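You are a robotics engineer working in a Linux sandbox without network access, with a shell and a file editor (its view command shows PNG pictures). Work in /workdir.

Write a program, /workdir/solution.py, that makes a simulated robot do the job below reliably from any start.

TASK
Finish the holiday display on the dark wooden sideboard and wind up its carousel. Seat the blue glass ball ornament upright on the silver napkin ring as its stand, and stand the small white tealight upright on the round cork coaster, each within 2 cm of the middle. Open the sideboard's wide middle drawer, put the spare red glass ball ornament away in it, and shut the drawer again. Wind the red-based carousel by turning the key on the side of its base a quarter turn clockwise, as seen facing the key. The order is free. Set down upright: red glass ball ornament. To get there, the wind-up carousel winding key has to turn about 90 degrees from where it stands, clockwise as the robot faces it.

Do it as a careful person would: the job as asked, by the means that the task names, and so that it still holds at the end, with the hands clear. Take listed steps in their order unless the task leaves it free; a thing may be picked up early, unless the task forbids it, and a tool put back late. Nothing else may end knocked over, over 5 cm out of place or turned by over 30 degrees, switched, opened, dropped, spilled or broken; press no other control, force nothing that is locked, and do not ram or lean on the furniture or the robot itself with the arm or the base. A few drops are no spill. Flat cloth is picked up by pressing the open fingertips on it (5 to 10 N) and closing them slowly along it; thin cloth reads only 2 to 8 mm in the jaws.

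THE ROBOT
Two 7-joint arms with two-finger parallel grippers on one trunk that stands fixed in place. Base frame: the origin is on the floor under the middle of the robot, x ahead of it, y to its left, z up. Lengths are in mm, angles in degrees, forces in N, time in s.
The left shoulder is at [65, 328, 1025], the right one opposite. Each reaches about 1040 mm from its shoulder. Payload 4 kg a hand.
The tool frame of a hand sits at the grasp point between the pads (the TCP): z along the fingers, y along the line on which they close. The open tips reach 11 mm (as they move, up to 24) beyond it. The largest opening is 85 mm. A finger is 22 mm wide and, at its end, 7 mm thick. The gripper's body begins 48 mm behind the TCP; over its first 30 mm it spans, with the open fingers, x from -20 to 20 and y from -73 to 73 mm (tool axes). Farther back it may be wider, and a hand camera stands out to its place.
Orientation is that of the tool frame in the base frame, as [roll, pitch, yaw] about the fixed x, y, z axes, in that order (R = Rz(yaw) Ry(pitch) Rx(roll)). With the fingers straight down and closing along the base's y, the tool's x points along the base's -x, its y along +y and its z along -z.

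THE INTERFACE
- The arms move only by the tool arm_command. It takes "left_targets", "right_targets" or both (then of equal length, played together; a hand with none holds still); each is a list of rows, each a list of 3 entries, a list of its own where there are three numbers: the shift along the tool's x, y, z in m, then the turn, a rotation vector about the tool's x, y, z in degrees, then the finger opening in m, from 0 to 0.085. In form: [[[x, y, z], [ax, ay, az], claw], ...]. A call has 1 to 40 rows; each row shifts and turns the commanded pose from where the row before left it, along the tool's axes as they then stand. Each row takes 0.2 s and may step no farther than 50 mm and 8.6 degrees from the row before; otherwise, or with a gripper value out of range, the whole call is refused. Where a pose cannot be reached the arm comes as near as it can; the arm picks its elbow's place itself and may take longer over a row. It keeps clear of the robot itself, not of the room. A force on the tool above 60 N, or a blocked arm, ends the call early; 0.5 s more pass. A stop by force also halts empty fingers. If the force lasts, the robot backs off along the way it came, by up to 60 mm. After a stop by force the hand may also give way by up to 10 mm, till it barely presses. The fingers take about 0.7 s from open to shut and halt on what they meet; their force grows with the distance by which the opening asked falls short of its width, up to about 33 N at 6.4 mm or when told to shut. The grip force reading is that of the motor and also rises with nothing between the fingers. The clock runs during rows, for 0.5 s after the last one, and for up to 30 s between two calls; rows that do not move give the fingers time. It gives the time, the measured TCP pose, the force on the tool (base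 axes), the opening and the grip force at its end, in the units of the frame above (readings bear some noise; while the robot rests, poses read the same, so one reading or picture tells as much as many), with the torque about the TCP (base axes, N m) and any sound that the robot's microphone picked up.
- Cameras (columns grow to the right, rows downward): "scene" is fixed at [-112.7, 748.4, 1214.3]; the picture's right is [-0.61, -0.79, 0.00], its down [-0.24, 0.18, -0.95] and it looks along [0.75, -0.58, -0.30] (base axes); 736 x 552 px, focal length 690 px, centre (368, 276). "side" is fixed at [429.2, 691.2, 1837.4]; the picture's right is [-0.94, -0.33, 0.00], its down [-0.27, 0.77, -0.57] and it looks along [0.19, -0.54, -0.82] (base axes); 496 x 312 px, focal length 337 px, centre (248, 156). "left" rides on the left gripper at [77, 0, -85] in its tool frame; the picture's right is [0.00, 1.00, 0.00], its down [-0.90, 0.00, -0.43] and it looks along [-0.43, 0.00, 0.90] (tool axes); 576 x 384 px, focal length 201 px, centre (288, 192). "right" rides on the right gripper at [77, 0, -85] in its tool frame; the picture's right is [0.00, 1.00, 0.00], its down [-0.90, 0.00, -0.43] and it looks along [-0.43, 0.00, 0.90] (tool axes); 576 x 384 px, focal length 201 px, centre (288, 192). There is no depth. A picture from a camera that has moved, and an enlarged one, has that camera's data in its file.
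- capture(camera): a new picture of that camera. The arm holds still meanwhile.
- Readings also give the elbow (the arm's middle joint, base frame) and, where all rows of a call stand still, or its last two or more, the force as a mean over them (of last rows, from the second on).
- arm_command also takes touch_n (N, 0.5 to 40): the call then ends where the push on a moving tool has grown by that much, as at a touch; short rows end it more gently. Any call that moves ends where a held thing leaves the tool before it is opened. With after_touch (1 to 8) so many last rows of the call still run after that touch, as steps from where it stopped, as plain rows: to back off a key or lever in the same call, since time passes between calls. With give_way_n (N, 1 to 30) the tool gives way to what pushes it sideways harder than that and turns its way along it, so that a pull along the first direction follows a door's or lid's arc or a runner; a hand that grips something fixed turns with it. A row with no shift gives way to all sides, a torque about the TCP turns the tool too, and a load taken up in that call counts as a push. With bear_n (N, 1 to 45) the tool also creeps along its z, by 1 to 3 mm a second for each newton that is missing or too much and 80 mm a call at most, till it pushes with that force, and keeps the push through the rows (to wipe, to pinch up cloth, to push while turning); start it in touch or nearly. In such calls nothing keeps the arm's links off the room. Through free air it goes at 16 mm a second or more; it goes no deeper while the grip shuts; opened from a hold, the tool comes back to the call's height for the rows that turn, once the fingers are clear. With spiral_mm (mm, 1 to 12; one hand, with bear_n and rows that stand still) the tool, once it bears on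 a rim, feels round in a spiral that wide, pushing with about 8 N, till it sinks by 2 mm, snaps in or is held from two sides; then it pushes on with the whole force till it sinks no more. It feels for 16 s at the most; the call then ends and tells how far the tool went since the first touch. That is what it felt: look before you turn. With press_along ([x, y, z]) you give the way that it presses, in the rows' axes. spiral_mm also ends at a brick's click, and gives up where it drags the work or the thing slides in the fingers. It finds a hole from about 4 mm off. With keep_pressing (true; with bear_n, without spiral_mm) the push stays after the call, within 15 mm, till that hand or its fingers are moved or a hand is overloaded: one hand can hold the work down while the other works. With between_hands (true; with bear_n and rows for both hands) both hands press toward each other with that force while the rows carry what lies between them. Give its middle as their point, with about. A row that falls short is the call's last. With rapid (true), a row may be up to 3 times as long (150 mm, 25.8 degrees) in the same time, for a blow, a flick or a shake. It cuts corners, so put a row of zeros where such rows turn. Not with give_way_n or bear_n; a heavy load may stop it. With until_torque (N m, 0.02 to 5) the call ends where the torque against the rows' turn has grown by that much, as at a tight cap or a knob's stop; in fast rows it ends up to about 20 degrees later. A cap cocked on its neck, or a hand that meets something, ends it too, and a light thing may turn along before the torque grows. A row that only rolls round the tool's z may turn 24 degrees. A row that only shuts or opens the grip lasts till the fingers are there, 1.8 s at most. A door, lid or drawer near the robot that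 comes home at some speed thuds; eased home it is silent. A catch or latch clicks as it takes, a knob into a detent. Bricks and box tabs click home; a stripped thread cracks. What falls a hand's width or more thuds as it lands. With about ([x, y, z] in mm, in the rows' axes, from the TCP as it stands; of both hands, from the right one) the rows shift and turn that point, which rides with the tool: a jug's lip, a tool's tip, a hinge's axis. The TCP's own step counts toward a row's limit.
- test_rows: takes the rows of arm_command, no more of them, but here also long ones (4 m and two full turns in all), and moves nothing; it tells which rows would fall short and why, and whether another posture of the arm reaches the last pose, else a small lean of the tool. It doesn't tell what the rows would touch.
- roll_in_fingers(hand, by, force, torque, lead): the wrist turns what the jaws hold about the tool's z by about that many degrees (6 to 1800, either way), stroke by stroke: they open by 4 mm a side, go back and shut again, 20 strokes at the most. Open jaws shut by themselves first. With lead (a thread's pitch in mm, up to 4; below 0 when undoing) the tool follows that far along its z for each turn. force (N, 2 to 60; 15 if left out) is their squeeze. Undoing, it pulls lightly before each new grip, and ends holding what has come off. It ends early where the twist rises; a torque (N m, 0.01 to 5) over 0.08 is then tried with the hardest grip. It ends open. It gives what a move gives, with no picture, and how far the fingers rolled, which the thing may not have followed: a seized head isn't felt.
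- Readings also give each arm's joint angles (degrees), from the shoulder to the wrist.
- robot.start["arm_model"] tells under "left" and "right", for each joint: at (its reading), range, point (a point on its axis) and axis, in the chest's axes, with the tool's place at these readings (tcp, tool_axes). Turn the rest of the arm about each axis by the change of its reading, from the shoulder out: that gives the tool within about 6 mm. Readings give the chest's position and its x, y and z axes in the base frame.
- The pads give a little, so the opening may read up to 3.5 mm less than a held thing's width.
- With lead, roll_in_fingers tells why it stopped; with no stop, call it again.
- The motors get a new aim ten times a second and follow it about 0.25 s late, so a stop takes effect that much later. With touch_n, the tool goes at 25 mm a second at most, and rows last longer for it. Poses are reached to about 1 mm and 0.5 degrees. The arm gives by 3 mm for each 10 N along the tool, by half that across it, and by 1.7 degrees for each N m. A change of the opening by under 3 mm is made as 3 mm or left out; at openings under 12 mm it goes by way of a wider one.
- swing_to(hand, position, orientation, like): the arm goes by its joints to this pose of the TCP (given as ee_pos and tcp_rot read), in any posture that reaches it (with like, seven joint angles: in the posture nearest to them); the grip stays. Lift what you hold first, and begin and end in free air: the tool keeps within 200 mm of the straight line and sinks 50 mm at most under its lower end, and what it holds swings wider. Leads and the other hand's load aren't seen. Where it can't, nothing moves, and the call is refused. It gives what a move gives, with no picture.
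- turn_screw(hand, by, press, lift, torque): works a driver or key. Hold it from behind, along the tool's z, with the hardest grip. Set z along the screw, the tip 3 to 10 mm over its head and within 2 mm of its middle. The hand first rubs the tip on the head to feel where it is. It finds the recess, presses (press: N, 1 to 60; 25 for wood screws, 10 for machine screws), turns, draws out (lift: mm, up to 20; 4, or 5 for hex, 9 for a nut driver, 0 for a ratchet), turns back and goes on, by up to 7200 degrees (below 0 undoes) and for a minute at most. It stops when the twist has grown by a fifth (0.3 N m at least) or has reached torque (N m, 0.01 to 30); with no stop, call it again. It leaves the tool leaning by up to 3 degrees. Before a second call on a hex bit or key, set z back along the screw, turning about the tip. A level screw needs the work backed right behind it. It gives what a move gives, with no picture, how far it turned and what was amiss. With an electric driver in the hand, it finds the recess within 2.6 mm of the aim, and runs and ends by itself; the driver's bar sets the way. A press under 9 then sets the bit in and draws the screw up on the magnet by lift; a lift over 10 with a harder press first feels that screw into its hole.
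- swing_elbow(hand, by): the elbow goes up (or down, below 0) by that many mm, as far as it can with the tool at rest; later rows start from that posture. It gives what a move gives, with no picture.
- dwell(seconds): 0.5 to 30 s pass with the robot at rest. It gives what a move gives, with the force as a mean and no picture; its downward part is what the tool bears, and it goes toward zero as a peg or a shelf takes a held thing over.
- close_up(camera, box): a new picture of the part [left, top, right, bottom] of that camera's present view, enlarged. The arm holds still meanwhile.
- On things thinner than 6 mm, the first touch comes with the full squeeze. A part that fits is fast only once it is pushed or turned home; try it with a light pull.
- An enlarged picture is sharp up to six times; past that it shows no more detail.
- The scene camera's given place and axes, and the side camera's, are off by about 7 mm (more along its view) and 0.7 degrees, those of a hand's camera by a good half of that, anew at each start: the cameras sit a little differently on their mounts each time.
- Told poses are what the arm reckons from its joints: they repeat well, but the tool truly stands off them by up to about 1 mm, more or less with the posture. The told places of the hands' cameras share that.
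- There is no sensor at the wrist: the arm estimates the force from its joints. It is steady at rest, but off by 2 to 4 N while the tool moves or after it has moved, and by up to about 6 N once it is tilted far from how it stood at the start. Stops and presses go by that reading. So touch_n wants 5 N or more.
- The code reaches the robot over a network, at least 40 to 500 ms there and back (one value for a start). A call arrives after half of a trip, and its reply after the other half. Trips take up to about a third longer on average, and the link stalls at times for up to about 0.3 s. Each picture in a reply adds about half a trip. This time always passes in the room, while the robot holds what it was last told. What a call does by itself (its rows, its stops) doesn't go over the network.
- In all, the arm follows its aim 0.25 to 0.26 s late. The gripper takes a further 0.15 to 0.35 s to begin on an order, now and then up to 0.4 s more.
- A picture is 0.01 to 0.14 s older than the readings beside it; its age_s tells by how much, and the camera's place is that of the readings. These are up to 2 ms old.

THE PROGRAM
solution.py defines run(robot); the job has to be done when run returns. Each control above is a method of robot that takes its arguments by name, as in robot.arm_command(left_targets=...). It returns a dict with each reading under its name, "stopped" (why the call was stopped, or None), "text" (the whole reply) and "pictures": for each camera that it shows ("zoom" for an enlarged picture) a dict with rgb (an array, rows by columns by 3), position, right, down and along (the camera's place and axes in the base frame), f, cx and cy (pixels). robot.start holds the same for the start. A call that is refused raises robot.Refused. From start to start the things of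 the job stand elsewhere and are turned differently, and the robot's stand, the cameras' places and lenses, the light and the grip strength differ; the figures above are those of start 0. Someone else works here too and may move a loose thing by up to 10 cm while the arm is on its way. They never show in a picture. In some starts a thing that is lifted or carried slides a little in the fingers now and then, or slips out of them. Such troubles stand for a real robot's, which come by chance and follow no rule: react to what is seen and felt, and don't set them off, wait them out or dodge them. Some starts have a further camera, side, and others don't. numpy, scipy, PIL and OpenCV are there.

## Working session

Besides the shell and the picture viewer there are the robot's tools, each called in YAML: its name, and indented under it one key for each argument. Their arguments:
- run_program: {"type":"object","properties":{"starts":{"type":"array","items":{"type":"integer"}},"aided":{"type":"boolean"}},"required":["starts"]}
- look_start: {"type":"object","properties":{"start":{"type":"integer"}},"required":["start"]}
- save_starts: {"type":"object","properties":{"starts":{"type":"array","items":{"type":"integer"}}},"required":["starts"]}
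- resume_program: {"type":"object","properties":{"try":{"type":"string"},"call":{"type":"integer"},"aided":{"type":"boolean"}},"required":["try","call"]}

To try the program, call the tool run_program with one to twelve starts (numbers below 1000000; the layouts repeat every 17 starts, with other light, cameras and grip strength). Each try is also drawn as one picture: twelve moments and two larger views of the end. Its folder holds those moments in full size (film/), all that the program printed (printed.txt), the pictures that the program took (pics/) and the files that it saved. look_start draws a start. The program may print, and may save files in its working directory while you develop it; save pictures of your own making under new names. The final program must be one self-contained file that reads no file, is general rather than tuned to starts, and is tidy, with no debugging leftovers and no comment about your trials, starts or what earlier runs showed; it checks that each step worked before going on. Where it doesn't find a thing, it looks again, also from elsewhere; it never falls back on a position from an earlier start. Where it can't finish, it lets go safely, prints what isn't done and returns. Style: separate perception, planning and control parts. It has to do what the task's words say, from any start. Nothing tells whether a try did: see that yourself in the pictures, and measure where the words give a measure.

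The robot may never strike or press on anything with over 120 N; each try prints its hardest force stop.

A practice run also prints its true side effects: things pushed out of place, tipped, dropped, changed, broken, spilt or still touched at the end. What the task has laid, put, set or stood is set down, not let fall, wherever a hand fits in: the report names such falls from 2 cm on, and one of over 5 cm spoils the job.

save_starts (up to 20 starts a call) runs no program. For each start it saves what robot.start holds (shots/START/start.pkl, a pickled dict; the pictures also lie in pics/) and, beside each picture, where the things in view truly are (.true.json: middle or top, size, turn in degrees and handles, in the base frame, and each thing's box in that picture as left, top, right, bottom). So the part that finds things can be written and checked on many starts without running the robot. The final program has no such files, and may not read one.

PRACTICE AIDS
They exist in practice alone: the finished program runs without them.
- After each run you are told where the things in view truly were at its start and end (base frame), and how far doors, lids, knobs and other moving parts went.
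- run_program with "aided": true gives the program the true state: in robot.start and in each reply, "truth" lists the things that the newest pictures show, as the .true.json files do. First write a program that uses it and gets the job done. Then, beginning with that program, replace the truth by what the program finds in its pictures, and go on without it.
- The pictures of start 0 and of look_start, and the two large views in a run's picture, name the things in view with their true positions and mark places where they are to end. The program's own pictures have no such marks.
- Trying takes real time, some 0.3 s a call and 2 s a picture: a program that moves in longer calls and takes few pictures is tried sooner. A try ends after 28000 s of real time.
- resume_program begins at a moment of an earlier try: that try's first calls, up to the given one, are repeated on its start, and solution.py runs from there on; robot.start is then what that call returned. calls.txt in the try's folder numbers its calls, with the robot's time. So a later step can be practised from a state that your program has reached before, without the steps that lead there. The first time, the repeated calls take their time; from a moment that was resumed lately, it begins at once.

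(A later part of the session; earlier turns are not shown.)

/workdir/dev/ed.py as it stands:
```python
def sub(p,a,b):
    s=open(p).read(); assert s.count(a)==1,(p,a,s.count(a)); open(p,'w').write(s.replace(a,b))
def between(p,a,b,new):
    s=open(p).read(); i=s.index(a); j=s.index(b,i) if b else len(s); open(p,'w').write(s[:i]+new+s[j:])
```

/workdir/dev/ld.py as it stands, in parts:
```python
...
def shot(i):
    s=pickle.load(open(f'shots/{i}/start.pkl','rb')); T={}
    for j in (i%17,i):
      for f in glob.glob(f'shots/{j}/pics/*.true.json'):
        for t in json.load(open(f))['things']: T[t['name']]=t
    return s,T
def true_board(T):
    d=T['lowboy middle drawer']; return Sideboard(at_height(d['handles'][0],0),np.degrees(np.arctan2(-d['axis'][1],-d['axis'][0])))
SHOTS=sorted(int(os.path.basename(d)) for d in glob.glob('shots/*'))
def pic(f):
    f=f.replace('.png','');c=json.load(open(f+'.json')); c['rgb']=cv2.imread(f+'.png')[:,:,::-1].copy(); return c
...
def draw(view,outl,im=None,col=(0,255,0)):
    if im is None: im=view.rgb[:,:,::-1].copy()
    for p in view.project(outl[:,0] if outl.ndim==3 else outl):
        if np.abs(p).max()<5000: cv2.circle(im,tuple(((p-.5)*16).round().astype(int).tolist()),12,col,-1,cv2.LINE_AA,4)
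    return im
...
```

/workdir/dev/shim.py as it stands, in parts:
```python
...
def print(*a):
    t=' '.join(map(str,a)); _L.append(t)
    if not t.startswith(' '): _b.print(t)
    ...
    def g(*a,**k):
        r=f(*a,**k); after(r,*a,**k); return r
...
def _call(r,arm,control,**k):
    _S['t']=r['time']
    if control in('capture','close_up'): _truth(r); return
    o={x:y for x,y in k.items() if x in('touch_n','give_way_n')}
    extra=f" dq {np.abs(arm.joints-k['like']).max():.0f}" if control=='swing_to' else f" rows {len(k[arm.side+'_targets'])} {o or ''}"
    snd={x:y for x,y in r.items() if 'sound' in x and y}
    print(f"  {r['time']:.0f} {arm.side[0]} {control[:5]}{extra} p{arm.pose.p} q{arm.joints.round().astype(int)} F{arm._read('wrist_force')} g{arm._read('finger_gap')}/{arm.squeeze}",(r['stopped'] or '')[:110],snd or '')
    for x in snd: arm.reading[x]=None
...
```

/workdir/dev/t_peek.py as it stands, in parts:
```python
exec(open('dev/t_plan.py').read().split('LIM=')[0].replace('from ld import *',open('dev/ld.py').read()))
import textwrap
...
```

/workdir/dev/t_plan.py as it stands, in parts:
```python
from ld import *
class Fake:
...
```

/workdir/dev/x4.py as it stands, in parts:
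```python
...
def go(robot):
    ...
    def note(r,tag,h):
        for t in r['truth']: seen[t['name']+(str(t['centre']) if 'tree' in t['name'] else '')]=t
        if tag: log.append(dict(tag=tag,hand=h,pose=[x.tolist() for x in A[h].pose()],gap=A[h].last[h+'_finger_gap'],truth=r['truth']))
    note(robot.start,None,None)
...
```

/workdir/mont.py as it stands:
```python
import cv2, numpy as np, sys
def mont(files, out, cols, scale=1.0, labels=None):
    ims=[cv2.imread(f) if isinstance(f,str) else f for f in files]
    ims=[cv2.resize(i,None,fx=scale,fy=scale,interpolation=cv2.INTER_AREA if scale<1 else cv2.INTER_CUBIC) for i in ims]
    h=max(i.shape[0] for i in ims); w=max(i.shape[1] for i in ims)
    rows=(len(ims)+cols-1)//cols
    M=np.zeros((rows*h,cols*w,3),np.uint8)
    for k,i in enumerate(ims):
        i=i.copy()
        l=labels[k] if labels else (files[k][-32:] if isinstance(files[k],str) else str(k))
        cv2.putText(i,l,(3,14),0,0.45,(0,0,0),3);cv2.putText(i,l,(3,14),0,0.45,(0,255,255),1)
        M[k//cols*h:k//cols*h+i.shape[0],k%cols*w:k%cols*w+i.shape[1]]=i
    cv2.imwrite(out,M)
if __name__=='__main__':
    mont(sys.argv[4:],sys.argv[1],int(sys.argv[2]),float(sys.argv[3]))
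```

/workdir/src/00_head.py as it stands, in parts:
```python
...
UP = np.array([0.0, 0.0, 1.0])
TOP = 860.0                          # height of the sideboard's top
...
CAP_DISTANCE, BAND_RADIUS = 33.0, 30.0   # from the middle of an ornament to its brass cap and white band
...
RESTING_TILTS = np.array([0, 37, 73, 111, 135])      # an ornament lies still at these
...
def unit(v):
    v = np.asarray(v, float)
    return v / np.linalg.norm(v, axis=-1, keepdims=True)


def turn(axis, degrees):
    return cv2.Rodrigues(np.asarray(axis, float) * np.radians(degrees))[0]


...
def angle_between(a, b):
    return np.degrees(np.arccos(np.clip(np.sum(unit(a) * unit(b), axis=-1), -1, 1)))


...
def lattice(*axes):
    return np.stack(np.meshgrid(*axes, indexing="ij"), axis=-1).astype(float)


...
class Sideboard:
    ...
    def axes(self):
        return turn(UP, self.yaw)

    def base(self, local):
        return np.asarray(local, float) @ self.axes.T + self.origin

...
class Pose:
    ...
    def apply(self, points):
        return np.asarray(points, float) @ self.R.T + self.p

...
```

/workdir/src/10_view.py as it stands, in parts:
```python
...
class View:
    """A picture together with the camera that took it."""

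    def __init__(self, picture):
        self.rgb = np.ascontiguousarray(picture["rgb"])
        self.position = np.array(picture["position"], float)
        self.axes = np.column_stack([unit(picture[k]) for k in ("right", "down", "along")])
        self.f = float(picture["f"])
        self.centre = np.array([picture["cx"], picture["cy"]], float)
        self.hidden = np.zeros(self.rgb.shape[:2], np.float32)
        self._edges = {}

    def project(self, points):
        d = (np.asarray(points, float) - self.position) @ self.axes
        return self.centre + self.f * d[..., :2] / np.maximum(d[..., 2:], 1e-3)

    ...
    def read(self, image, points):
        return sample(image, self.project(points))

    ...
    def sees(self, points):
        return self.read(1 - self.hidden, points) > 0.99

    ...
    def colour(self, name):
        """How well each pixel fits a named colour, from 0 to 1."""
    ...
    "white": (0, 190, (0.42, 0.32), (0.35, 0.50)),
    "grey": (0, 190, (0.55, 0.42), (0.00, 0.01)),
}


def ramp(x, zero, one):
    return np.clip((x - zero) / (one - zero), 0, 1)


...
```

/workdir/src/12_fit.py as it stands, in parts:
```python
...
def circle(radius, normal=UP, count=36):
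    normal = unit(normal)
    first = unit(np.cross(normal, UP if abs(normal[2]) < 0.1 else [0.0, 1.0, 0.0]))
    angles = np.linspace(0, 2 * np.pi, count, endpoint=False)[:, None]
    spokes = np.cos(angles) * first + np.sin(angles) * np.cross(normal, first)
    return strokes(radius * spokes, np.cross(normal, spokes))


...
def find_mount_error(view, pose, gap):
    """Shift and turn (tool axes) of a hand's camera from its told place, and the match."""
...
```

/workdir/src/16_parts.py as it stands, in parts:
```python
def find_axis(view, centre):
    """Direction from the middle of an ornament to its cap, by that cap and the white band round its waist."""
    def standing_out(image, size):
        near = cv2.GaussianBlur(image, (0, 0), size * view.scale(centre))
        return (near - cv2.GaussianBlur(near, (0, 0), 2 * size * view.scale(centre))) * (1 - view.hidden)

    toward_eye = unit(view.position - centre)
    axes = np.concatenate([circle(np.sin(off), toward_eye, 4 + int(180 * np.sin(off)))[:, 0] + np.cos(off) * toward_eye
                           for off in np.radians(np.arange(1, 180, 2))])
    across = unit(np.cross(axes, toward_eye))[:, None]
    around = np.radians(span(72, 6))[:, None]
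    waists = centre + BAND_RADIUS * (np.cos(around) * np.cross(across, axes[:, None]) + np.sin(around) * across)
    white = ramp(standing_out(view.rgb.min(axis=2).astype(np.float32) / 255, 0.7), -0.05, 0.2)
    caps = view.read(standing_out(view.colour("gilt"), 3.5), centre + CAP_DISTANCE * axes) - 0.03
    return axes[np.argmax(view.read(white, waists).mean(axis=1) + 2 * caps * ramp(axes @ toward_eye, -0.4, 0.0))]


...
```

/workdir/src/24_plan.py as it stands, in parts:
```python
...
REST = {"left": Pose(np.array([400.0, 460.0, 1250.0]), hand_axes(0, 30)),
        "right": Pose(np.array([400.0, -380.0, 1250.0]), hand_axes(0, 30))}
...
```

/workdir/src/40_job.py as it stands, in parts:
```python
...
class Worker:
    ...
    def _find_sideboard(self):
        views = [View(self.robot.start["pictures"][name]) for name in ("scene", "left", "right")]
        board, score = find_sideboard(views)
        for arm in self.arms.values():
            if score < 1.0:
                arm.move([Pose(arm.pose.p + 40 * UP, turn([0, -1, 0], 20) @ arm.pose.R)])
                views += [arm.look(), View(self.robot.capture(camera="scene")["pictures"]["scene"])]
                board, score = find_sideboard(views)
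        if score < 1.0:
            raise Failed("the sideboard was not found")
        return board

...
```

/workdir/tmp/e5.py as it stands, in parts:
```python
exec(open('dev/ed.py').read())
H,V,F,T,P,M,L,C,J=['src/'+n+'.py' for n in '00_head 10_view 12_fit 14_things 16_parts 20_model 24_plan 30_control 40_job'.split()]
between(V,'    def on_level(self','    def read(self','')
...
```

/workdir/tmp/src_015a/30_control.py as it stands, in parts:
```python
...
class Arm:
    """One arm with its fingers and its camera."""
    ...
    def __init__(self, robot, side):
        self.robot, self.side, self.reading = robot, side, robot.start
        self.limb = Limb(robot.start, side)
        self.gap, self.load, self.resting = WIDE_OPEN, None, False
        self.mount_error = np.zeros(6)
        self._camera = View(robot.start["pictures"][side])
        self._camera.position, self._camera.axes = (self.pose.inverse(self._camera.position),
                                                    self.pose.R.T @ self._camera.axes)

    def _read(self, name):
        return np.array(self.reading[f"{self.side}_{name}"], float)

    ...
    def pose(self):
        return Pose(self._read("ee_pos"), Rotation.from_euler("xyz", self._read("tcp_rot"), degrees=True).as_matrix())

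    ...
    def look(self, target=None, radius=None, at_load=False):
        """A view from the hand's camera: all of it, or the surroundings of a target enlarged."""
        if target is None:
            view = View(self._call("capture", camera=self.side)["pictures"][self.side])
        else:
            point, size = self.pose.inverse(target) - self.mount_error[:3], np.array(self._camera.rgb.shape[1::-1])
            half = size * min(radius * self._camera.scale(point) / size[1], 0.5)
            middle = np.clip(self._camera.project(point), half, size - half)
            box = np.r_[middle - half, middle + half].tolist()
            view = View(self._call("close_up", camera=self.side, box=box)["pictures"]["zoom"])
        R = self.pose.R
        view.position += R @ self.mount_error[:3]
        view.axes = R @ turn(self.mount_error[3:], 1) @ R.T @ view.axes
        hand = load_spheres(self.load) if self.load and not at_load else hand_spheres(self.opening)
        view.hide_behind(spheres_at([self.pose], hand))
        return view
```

View /workdir/tmp/a.png

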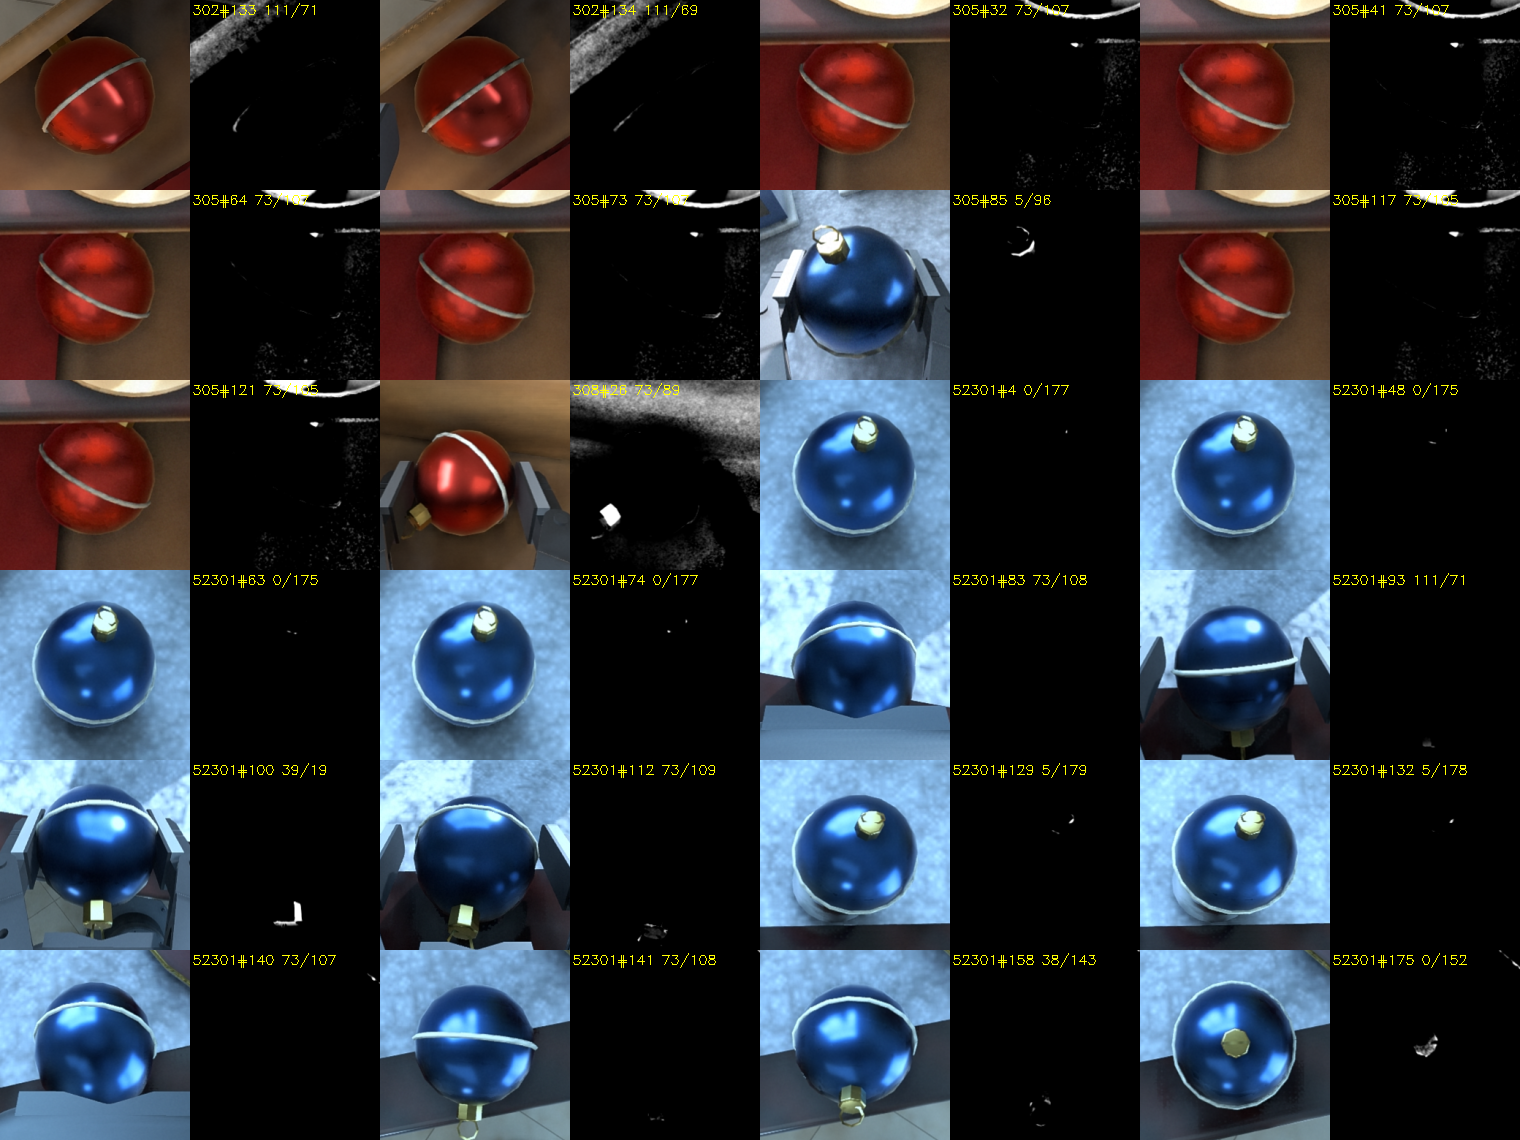

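```bash
cd /workdir && cat > tmp/t5.py <<'E'
exec(open('dev/ld.py').read())
rows=[]
for d in sorted(glob.glob('runs/01[23578]_*')):
    s=int(d.split('start')[1]); T=shot(s%17)[1]; b=true_board(T)
    fs=sorted(glob.glob(d+'/pics/*zoom*.png'),key=lambda f:int(os.path.basename(f).split('_')[0]))
    side='right' if glob.glob(d+'/pics/*right.png')[1:] else 'left'
    v=View(pic(fs[side=='right'])); P=REST[side]
    pts=P.apply(lattice([11.],[-47,47],np.arange(-22,4,2.)).reshape(-1,3))
    x,sc=find_mount_error(v,P,85.2); v.position+=P.R@x[:3]; v.axes=P.R@turn(x[3:],1)@P.R.T@v.axes
    c=lambda a:np.log(np.median(a,0)[[0,2]]/np.median(a,0)[1])*100
    a=v.read(v.rgb.astype(np.float32),pts)
    t=View(pic(fs[2])); g=b.base(lattice(np.arange(100,250,6.),np.arange(-380,100,6.),[TOP]).reshape(-1,3)); g=g[t.sees(g)]; sn=t.read(t.rgb.astype(np.float32),g)
    rows.append([s,s%17,side=='right',*c(a),np.median(a),*c(sn),np.median(sn),*c(v.rgb.reshape(-1,3))])
R=np.array(rows); R=R[np.argsort(R[:,7]-R[:,6])]; np.set_printoptions(precision=0)
print(R[[0,1,2,3,28,29,30,-6,-5,-4,-3,-2,-1]].round().astype(int)); np.set_printoptions(precision=1); print(R[:,3:].mean(0),R[:,3:].std(0),(R[:,6:8]-R[:,3:5]).mean(0),(R[:,6:8]-R[:,3:5]).std(0),(R[:,6:8]-R[:,9:]).std(0))
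E
python3 tmp/t5.py
```

```text
[[   204      0      0      0      1    254     -6      9    175      9    -11]
 [  1015     12      0      4     -1    244     -5     12    170     12    -12]
 [   409      1      0      2     -3    251     -7     11    153      9    -12]
 [  1011      8      0      2     -2    248     -7     11    199      8    -11]
 [   203     16      0     -1     -1    234    -13     12    151      3    -11]
 [    27     10      0     -3      1    235    -13     12    182      4    -10]
 [  1007      4      0     -1      1    244    -11     14    155      4     -8]
 [  1004      1      0     -5      3    248    -15     17    174      1     -5]
 [   401     10      0     -8      6    230    -16     16    180      0     -4]
 [902755      4      0     -3      3    248    -15     18    148      3     -4]
 [    24      7      0     -1      0    255    -17     16    162     -3     -6]
 [    32     15      0      0      0    255    -16     17    174      2     -6]
 [ 52301      9      0    -12     12    151    -31     22    189     -9      5]]
[ -1.3   1.1 241.5 -11.8  13.8 168.7   3.3  -7.5] [ 3.6  3.3 22.7  3.6  2.1 19.3  4.   3.2] [-10.5  12.7] [3.7 3.3] [3.  2.3]
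```

```bash
cd /workdir && ls runs/018_start52301/pics | head -8 | paste -sd' '; cat > tmp/t6.py <<'E'
exec(open('dev/ld.py').read())
rows=[]; c=lambda a:np.median(np.log((a[:,[0,2]]+1.)/(a[:,1:2]+1.)),0)*100
for d in sorted(glob.glob('runs/01[23578]_*')):
    s=int(d.split('start')[1]); T=shot(s%17)[1]; b=true_board(T)
    fs=sorted(glob.glob(d+'/pics/*zoom*.png'),key=lambda f:int(os.path.basename(f).split('_')[0]))
    t=View(pic(fs[2])); g=b.base(lattice(np.arange(100,250,6.),np.arange(-380,100,6.),[TOP]).reshape(-1,3)); g=g[t.sees(g)]; sn=t.read(t.rgb.astype(np.float32),g)
    r=[s,s%17,*c(sn)]
    for h in('left','right'):
        a=pic(f'{d}/pics/000_{h}.png')['rgb']; r+=[*c(a[345:,170:406].reshape(-1,3)),np.median(a[345:,170:406])]
    r+=[*c(pic(f'{d}/pics/000_scene.png')['rgb'].reshape(-1,3))]
    rows.append(r)
R=np.array(rows); R=R[np.argsort(R[:,3]-R[:,2])]
print(R[[0,1,2,29,30,-4,-3,-2,-1]].round().astype(int)); print(R[R[:,1]==9].round().astype(int)); print(R[:,2:].mean(0),R[:,2:].std(0),(R[:,2:4]-R[:,4:6]).std(0),(R[:,7:9]-R[:,4:6]).std(0),(R[:,2:4]-R[:,10:]).std(0))
E
python3 tmp/t6.py; python3 mont.py tmp/a.png 3 0.7 runs/018_start52301/pics/000_{scene,left,right}.png runs/018_start130977/pics/000_{scene,left,right}.png
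```

```text
000_left.json 000_left.png 000_right.json 000_right.png 000_scene.json 000_scene.png 000_side.json 000_side.png
[[  1015     12     -6     11      2      3     47    -15     11     55     -8      3]
 [   204      0     -8     10     -3      3     58    -10      8     67     -5     -2]
 [   409      1     -8     10     -4      4     45     -8     10     52     -7      3]
 [   405     14    -12     14     -8      9     41    -10     12     52     -6      4]
 [  1003      0    -12     14    -10      9     43    -15     11     49      0     -1]
 [    24      7    -17     16    -15     11     59    -10      9     33      0     -1]
 [    32     15    -16     17    -12      9     58    -18     12     61     -8      1]
 [902755      4    -16     18    -13     14     54    -12     11     63     -8      3]
 [ 52301      9    -31     20    -14     13     74    -37     24     84     -7      4]]
[[   213      9     -9     11    -15     13     78    -12     12     71     -8      3]
 [   400      9    -11     12     -6      4     88    -14     13     78     -4      2]
 [  1012      9    -11     13    -14     13     81    -10      8     95    -14      8]
 [130977      9    -12     14    -11      9     71    -16     15     67     -8      4]
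 [ 52301      9    -31     20    -14     13     74    -37     24     84     -7      4]]
[-12.4  13.6  -8.3   7.2  54.9 -10.4   8.8  64.2  -5.8   1.8] [ 3.4  2.   3.5  3.1 13.1  4.7  3.5 21.   3.9  2.5] [2.8 2.3] [5.2 3.8] [5.1 2.9]
```

View /workdir/tmp/a.png

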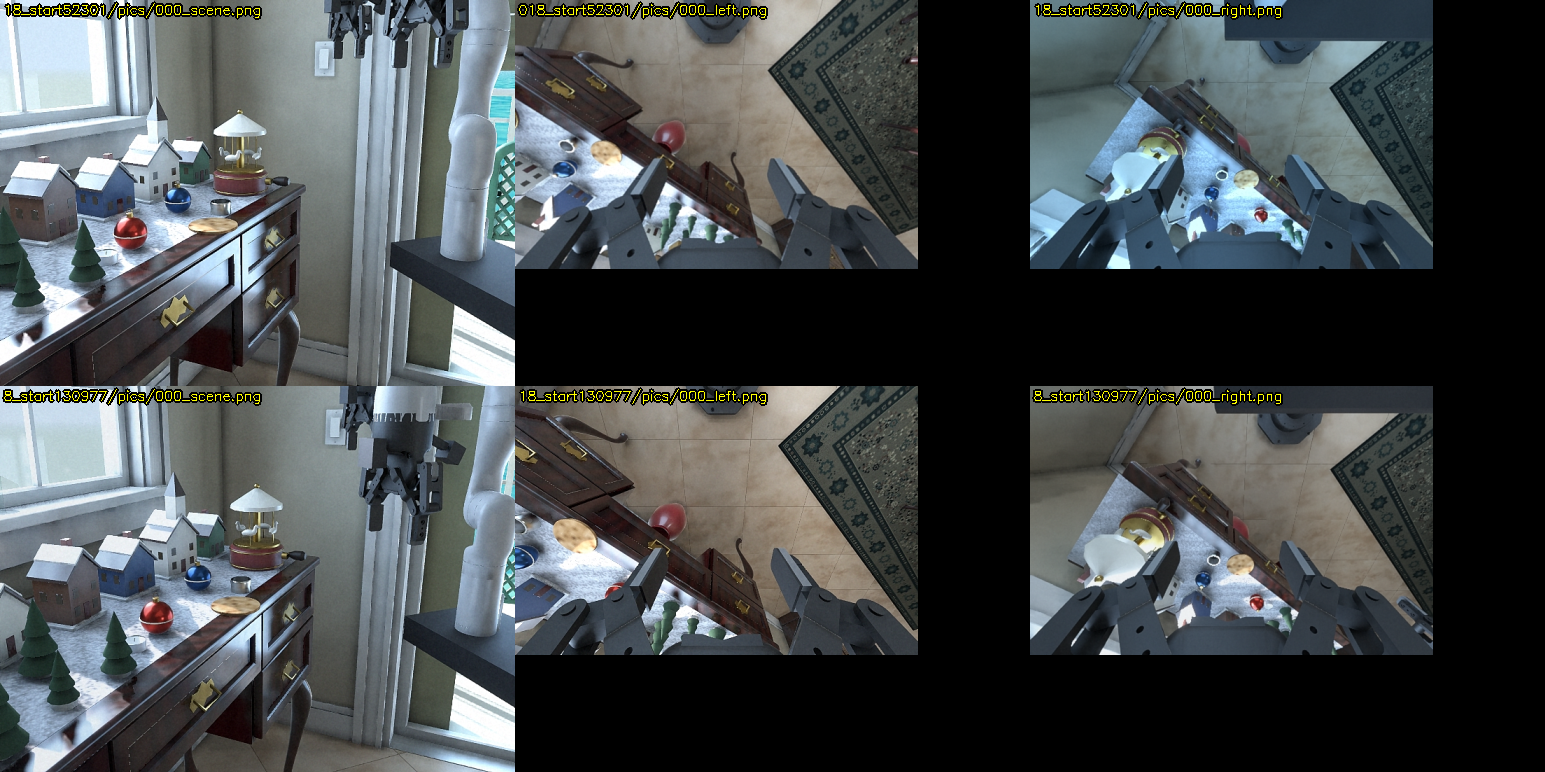

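```bash
cd /workdir && cat > tmp/e6.py <<'E'
exec(open('dev/ed.py').read())
H,V,F,T,P,M,L,C,J=['src/'+n+'.py' for n in '00_head 10_view 12_fit 14_things 16_parts 20_model 24_plan 30_control 40_job'.split()]
sub(V,'''    def __init__(self, picture):
        self.rgb = np.ascontiguousarray(picture["rgb"])
''','''    def __init__(self, picture, gains=1.0):
        rgb = np.asarray(picture["rgb"], np.float32)
        self.rgb = np.clip(rgb * gains ** ramp(rgb.min(axis=2, keepdims=True), 255, 225), 0, 255).astype(np.uint8)
''')
sub(V,'''def ramp(x, zero, one):''','''HAND_TINT, ROOM_TINT = np.array([0.91, 1.0, 1.09]), np.array([0.94, 1.0, 1.02])


def white_balance(pixels, tint):
    """Gains that take out most of a camera's colour cast, from pixels of a known tint."""
    pixels = np.reshape(pixels, (-1, 3)) + 1.0
    return (tint / np.median(pixels / pixels[:, 1:2], axis=0)) ** 0.75


def room_view(picture):
    return View(picture, white_balance(picture["rgb"], ROOM_TINT))


def ramp(x, zero, one):''')
sub(V,'''    "grey": (0, 190, (0.55, 0.42), (0.00, 0.01)),
}

''','''    "glare": (0, 190, (0.25, 0.15), (0.70, 0.85)),
    "grey": (0, 190, (0.55, 0.42), (0.00, 0.01)),
}''')
sub(P,'''    caps = view.read(standing_out(view.colour("gilt"), 3.5), centre + CAP_DISTANCE * axes) - 0.03
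    return axes[np.argmax(view.read(white, waists).mean(axis=1) + 2 * caps * ramp(axes @ toward_eye, -0.4, 0.0))]
''','''    disc = view.project(centre + circle(0.9 * BAND_RADIUS, toward_eye)[:, 0]).astype(np.int32)
    brass = np.maximum(view.colour("gilt"), view.colour("glare") * cv2.fillConvexPoly(0 * view.hidden, disc, 1))
    caps = centre + CAP_DISTANCE * axes
    capped = (view.read(standing_out(brass, 3.5), caps) - 0.03 * view.sees(caps)) * ramp(axes @ toward_eye, -0.4, 0)
    return axes[np.argmax(view.read(white, waists).mean(axis=1) + 2 * capped)]
''')
sub(P,'''    across = unit(np.cross(axes, toward_eye))[:, None]
''','''    axes = axes[angle_between(axes, UP) < RESTING_TILTS[-1] + 5]
    across = unit(np.cross(axes, toward_eye))[:, None]
''')
sub(C,'''                                                    self.pose.R.T @ self._camera.axes)
''','''                                                    self.pose.R.T @ self._camera.axes)
        knuckles = lattice([14], [-54, -50, -46, 46, 50, 54], np.arange(-52, -32)).reshape(-1, 3)
        self.gains = white_balance(self._camera.read(self._camera.rgb, knuckles), HAND_TINT)
''')
sub(C,'''            view = View(self._call("capture", camera=self.side)["pictures"][self.side])''','''            picture = self._call("capture", camera=self.side)["pictures"][self.side]''')
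sub(C,'''            view = View(self._call("close_up", camera=self.side, box=box)["pictures"]["zoom"])
        R = self.pose.R
''','''            picture = self._call("close_up", camera=self.side, box=box)["pictures"]["zoom"]
        view, R = View(picture, self.gains), self.pose.R
''')
sub(J,'''        views = [View(self.robot.start["pictures"][name]) for name in ("scene", "left", "right")]
''','''        pictures = self.robot.start["pictures"]
        views = [room_view(pictures["scene"])] + [View(pictures[side], arm.gains) for side, arm in self.arms.items()]
''')
sub(J,'View(self.robot.capture(camera="scene")','room_view(self.robot.capture(camera="scene")')
E
python3 tmp/e6.py; sed -n '/^COLOURS/,/^def ramp/p' src/10_view.py | tail -22; cat > tmp/t7.py <<'E'
exec(open('dev/t_plan.py').read().split('LIM=')[0].replace('from ld import *',open('dev/ld.py').read()))
kn=lattice([14], [-54, -50, -46, 46, 50, 54], np.arange(-52, -32)).reshape(-1, 3); R=[]
for i in SHOTS:
    s,T=shot(i)
    for h in('left','right'):
        a=Arm(Fake(s),h); R.append((a._camera.f,a.gains,draw(a._camera,kn,np.clip(a._camera.rgb[:,:,::-1]*1.5,0,255).astype(np.uint8))[220:,100:476],s[h+'_finger_gap']))
R.sort(key=lambda r:r[0]); print(R[0][0],R[-1][0],np.min([r[1] for r in R],0)*100,np.mean([r[1] for r in R],0)*100,np.max([r[1] for r in R],0)*100,min(r[3] for r in R))
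ims=[r[2] for r in R[:4]+R[-4:]]; cv2.imwrite('tmp/a.png',np.vstack([np.hstack(ims[:4]),np.hstack(ims[4:])]))
E
python3 tmp/t7.py
```

```text
    "wood": (28, 16, (0.12, 0.25), (0.05, 0.10)),
    "red": (357, 14, (0.50, 0.65), (0.10, 0.20)),
    "blue": (213, 16, (0.55, 0.70), (0.08, 0.16)),
    "cork": (44, 22, (0.08, 0.17), (0.30, 0.45)),
    "white": (0, 190, (0.42, 0.32), (0.35, 0.50)),
    "glare": (0, 190, (0.25, 0.15), (0.70, 0.85)),
    "grey": (0, 190, (0.55, 0.42), (0.00, 0.01)),
}
HAND_TINT, ROOM_TINT = np.array([0.91, 1.0, 1.09]), np.array([0.94, 1.0, 1.02])


def white_balance(pixels, tint):
    """Gains that take out most of a camera's colour cast, from pixels of a known tint."""
    pixels = np.reshape(pixels, (-1, 3)) + 1.0
    return (tint / np.median(pixels / pixels[:, 1:2], axis=0)) ** 0.75


def room_view(picture):
    return View(picture, white_balance(picture["rgb"], ROOM_TINT))


def ramp(x, zero, one):
201.1 201.1 [ 96.8 100.   91. ] [103.3 100.   96.8] [109.1 100.  101.6] 85.0
```

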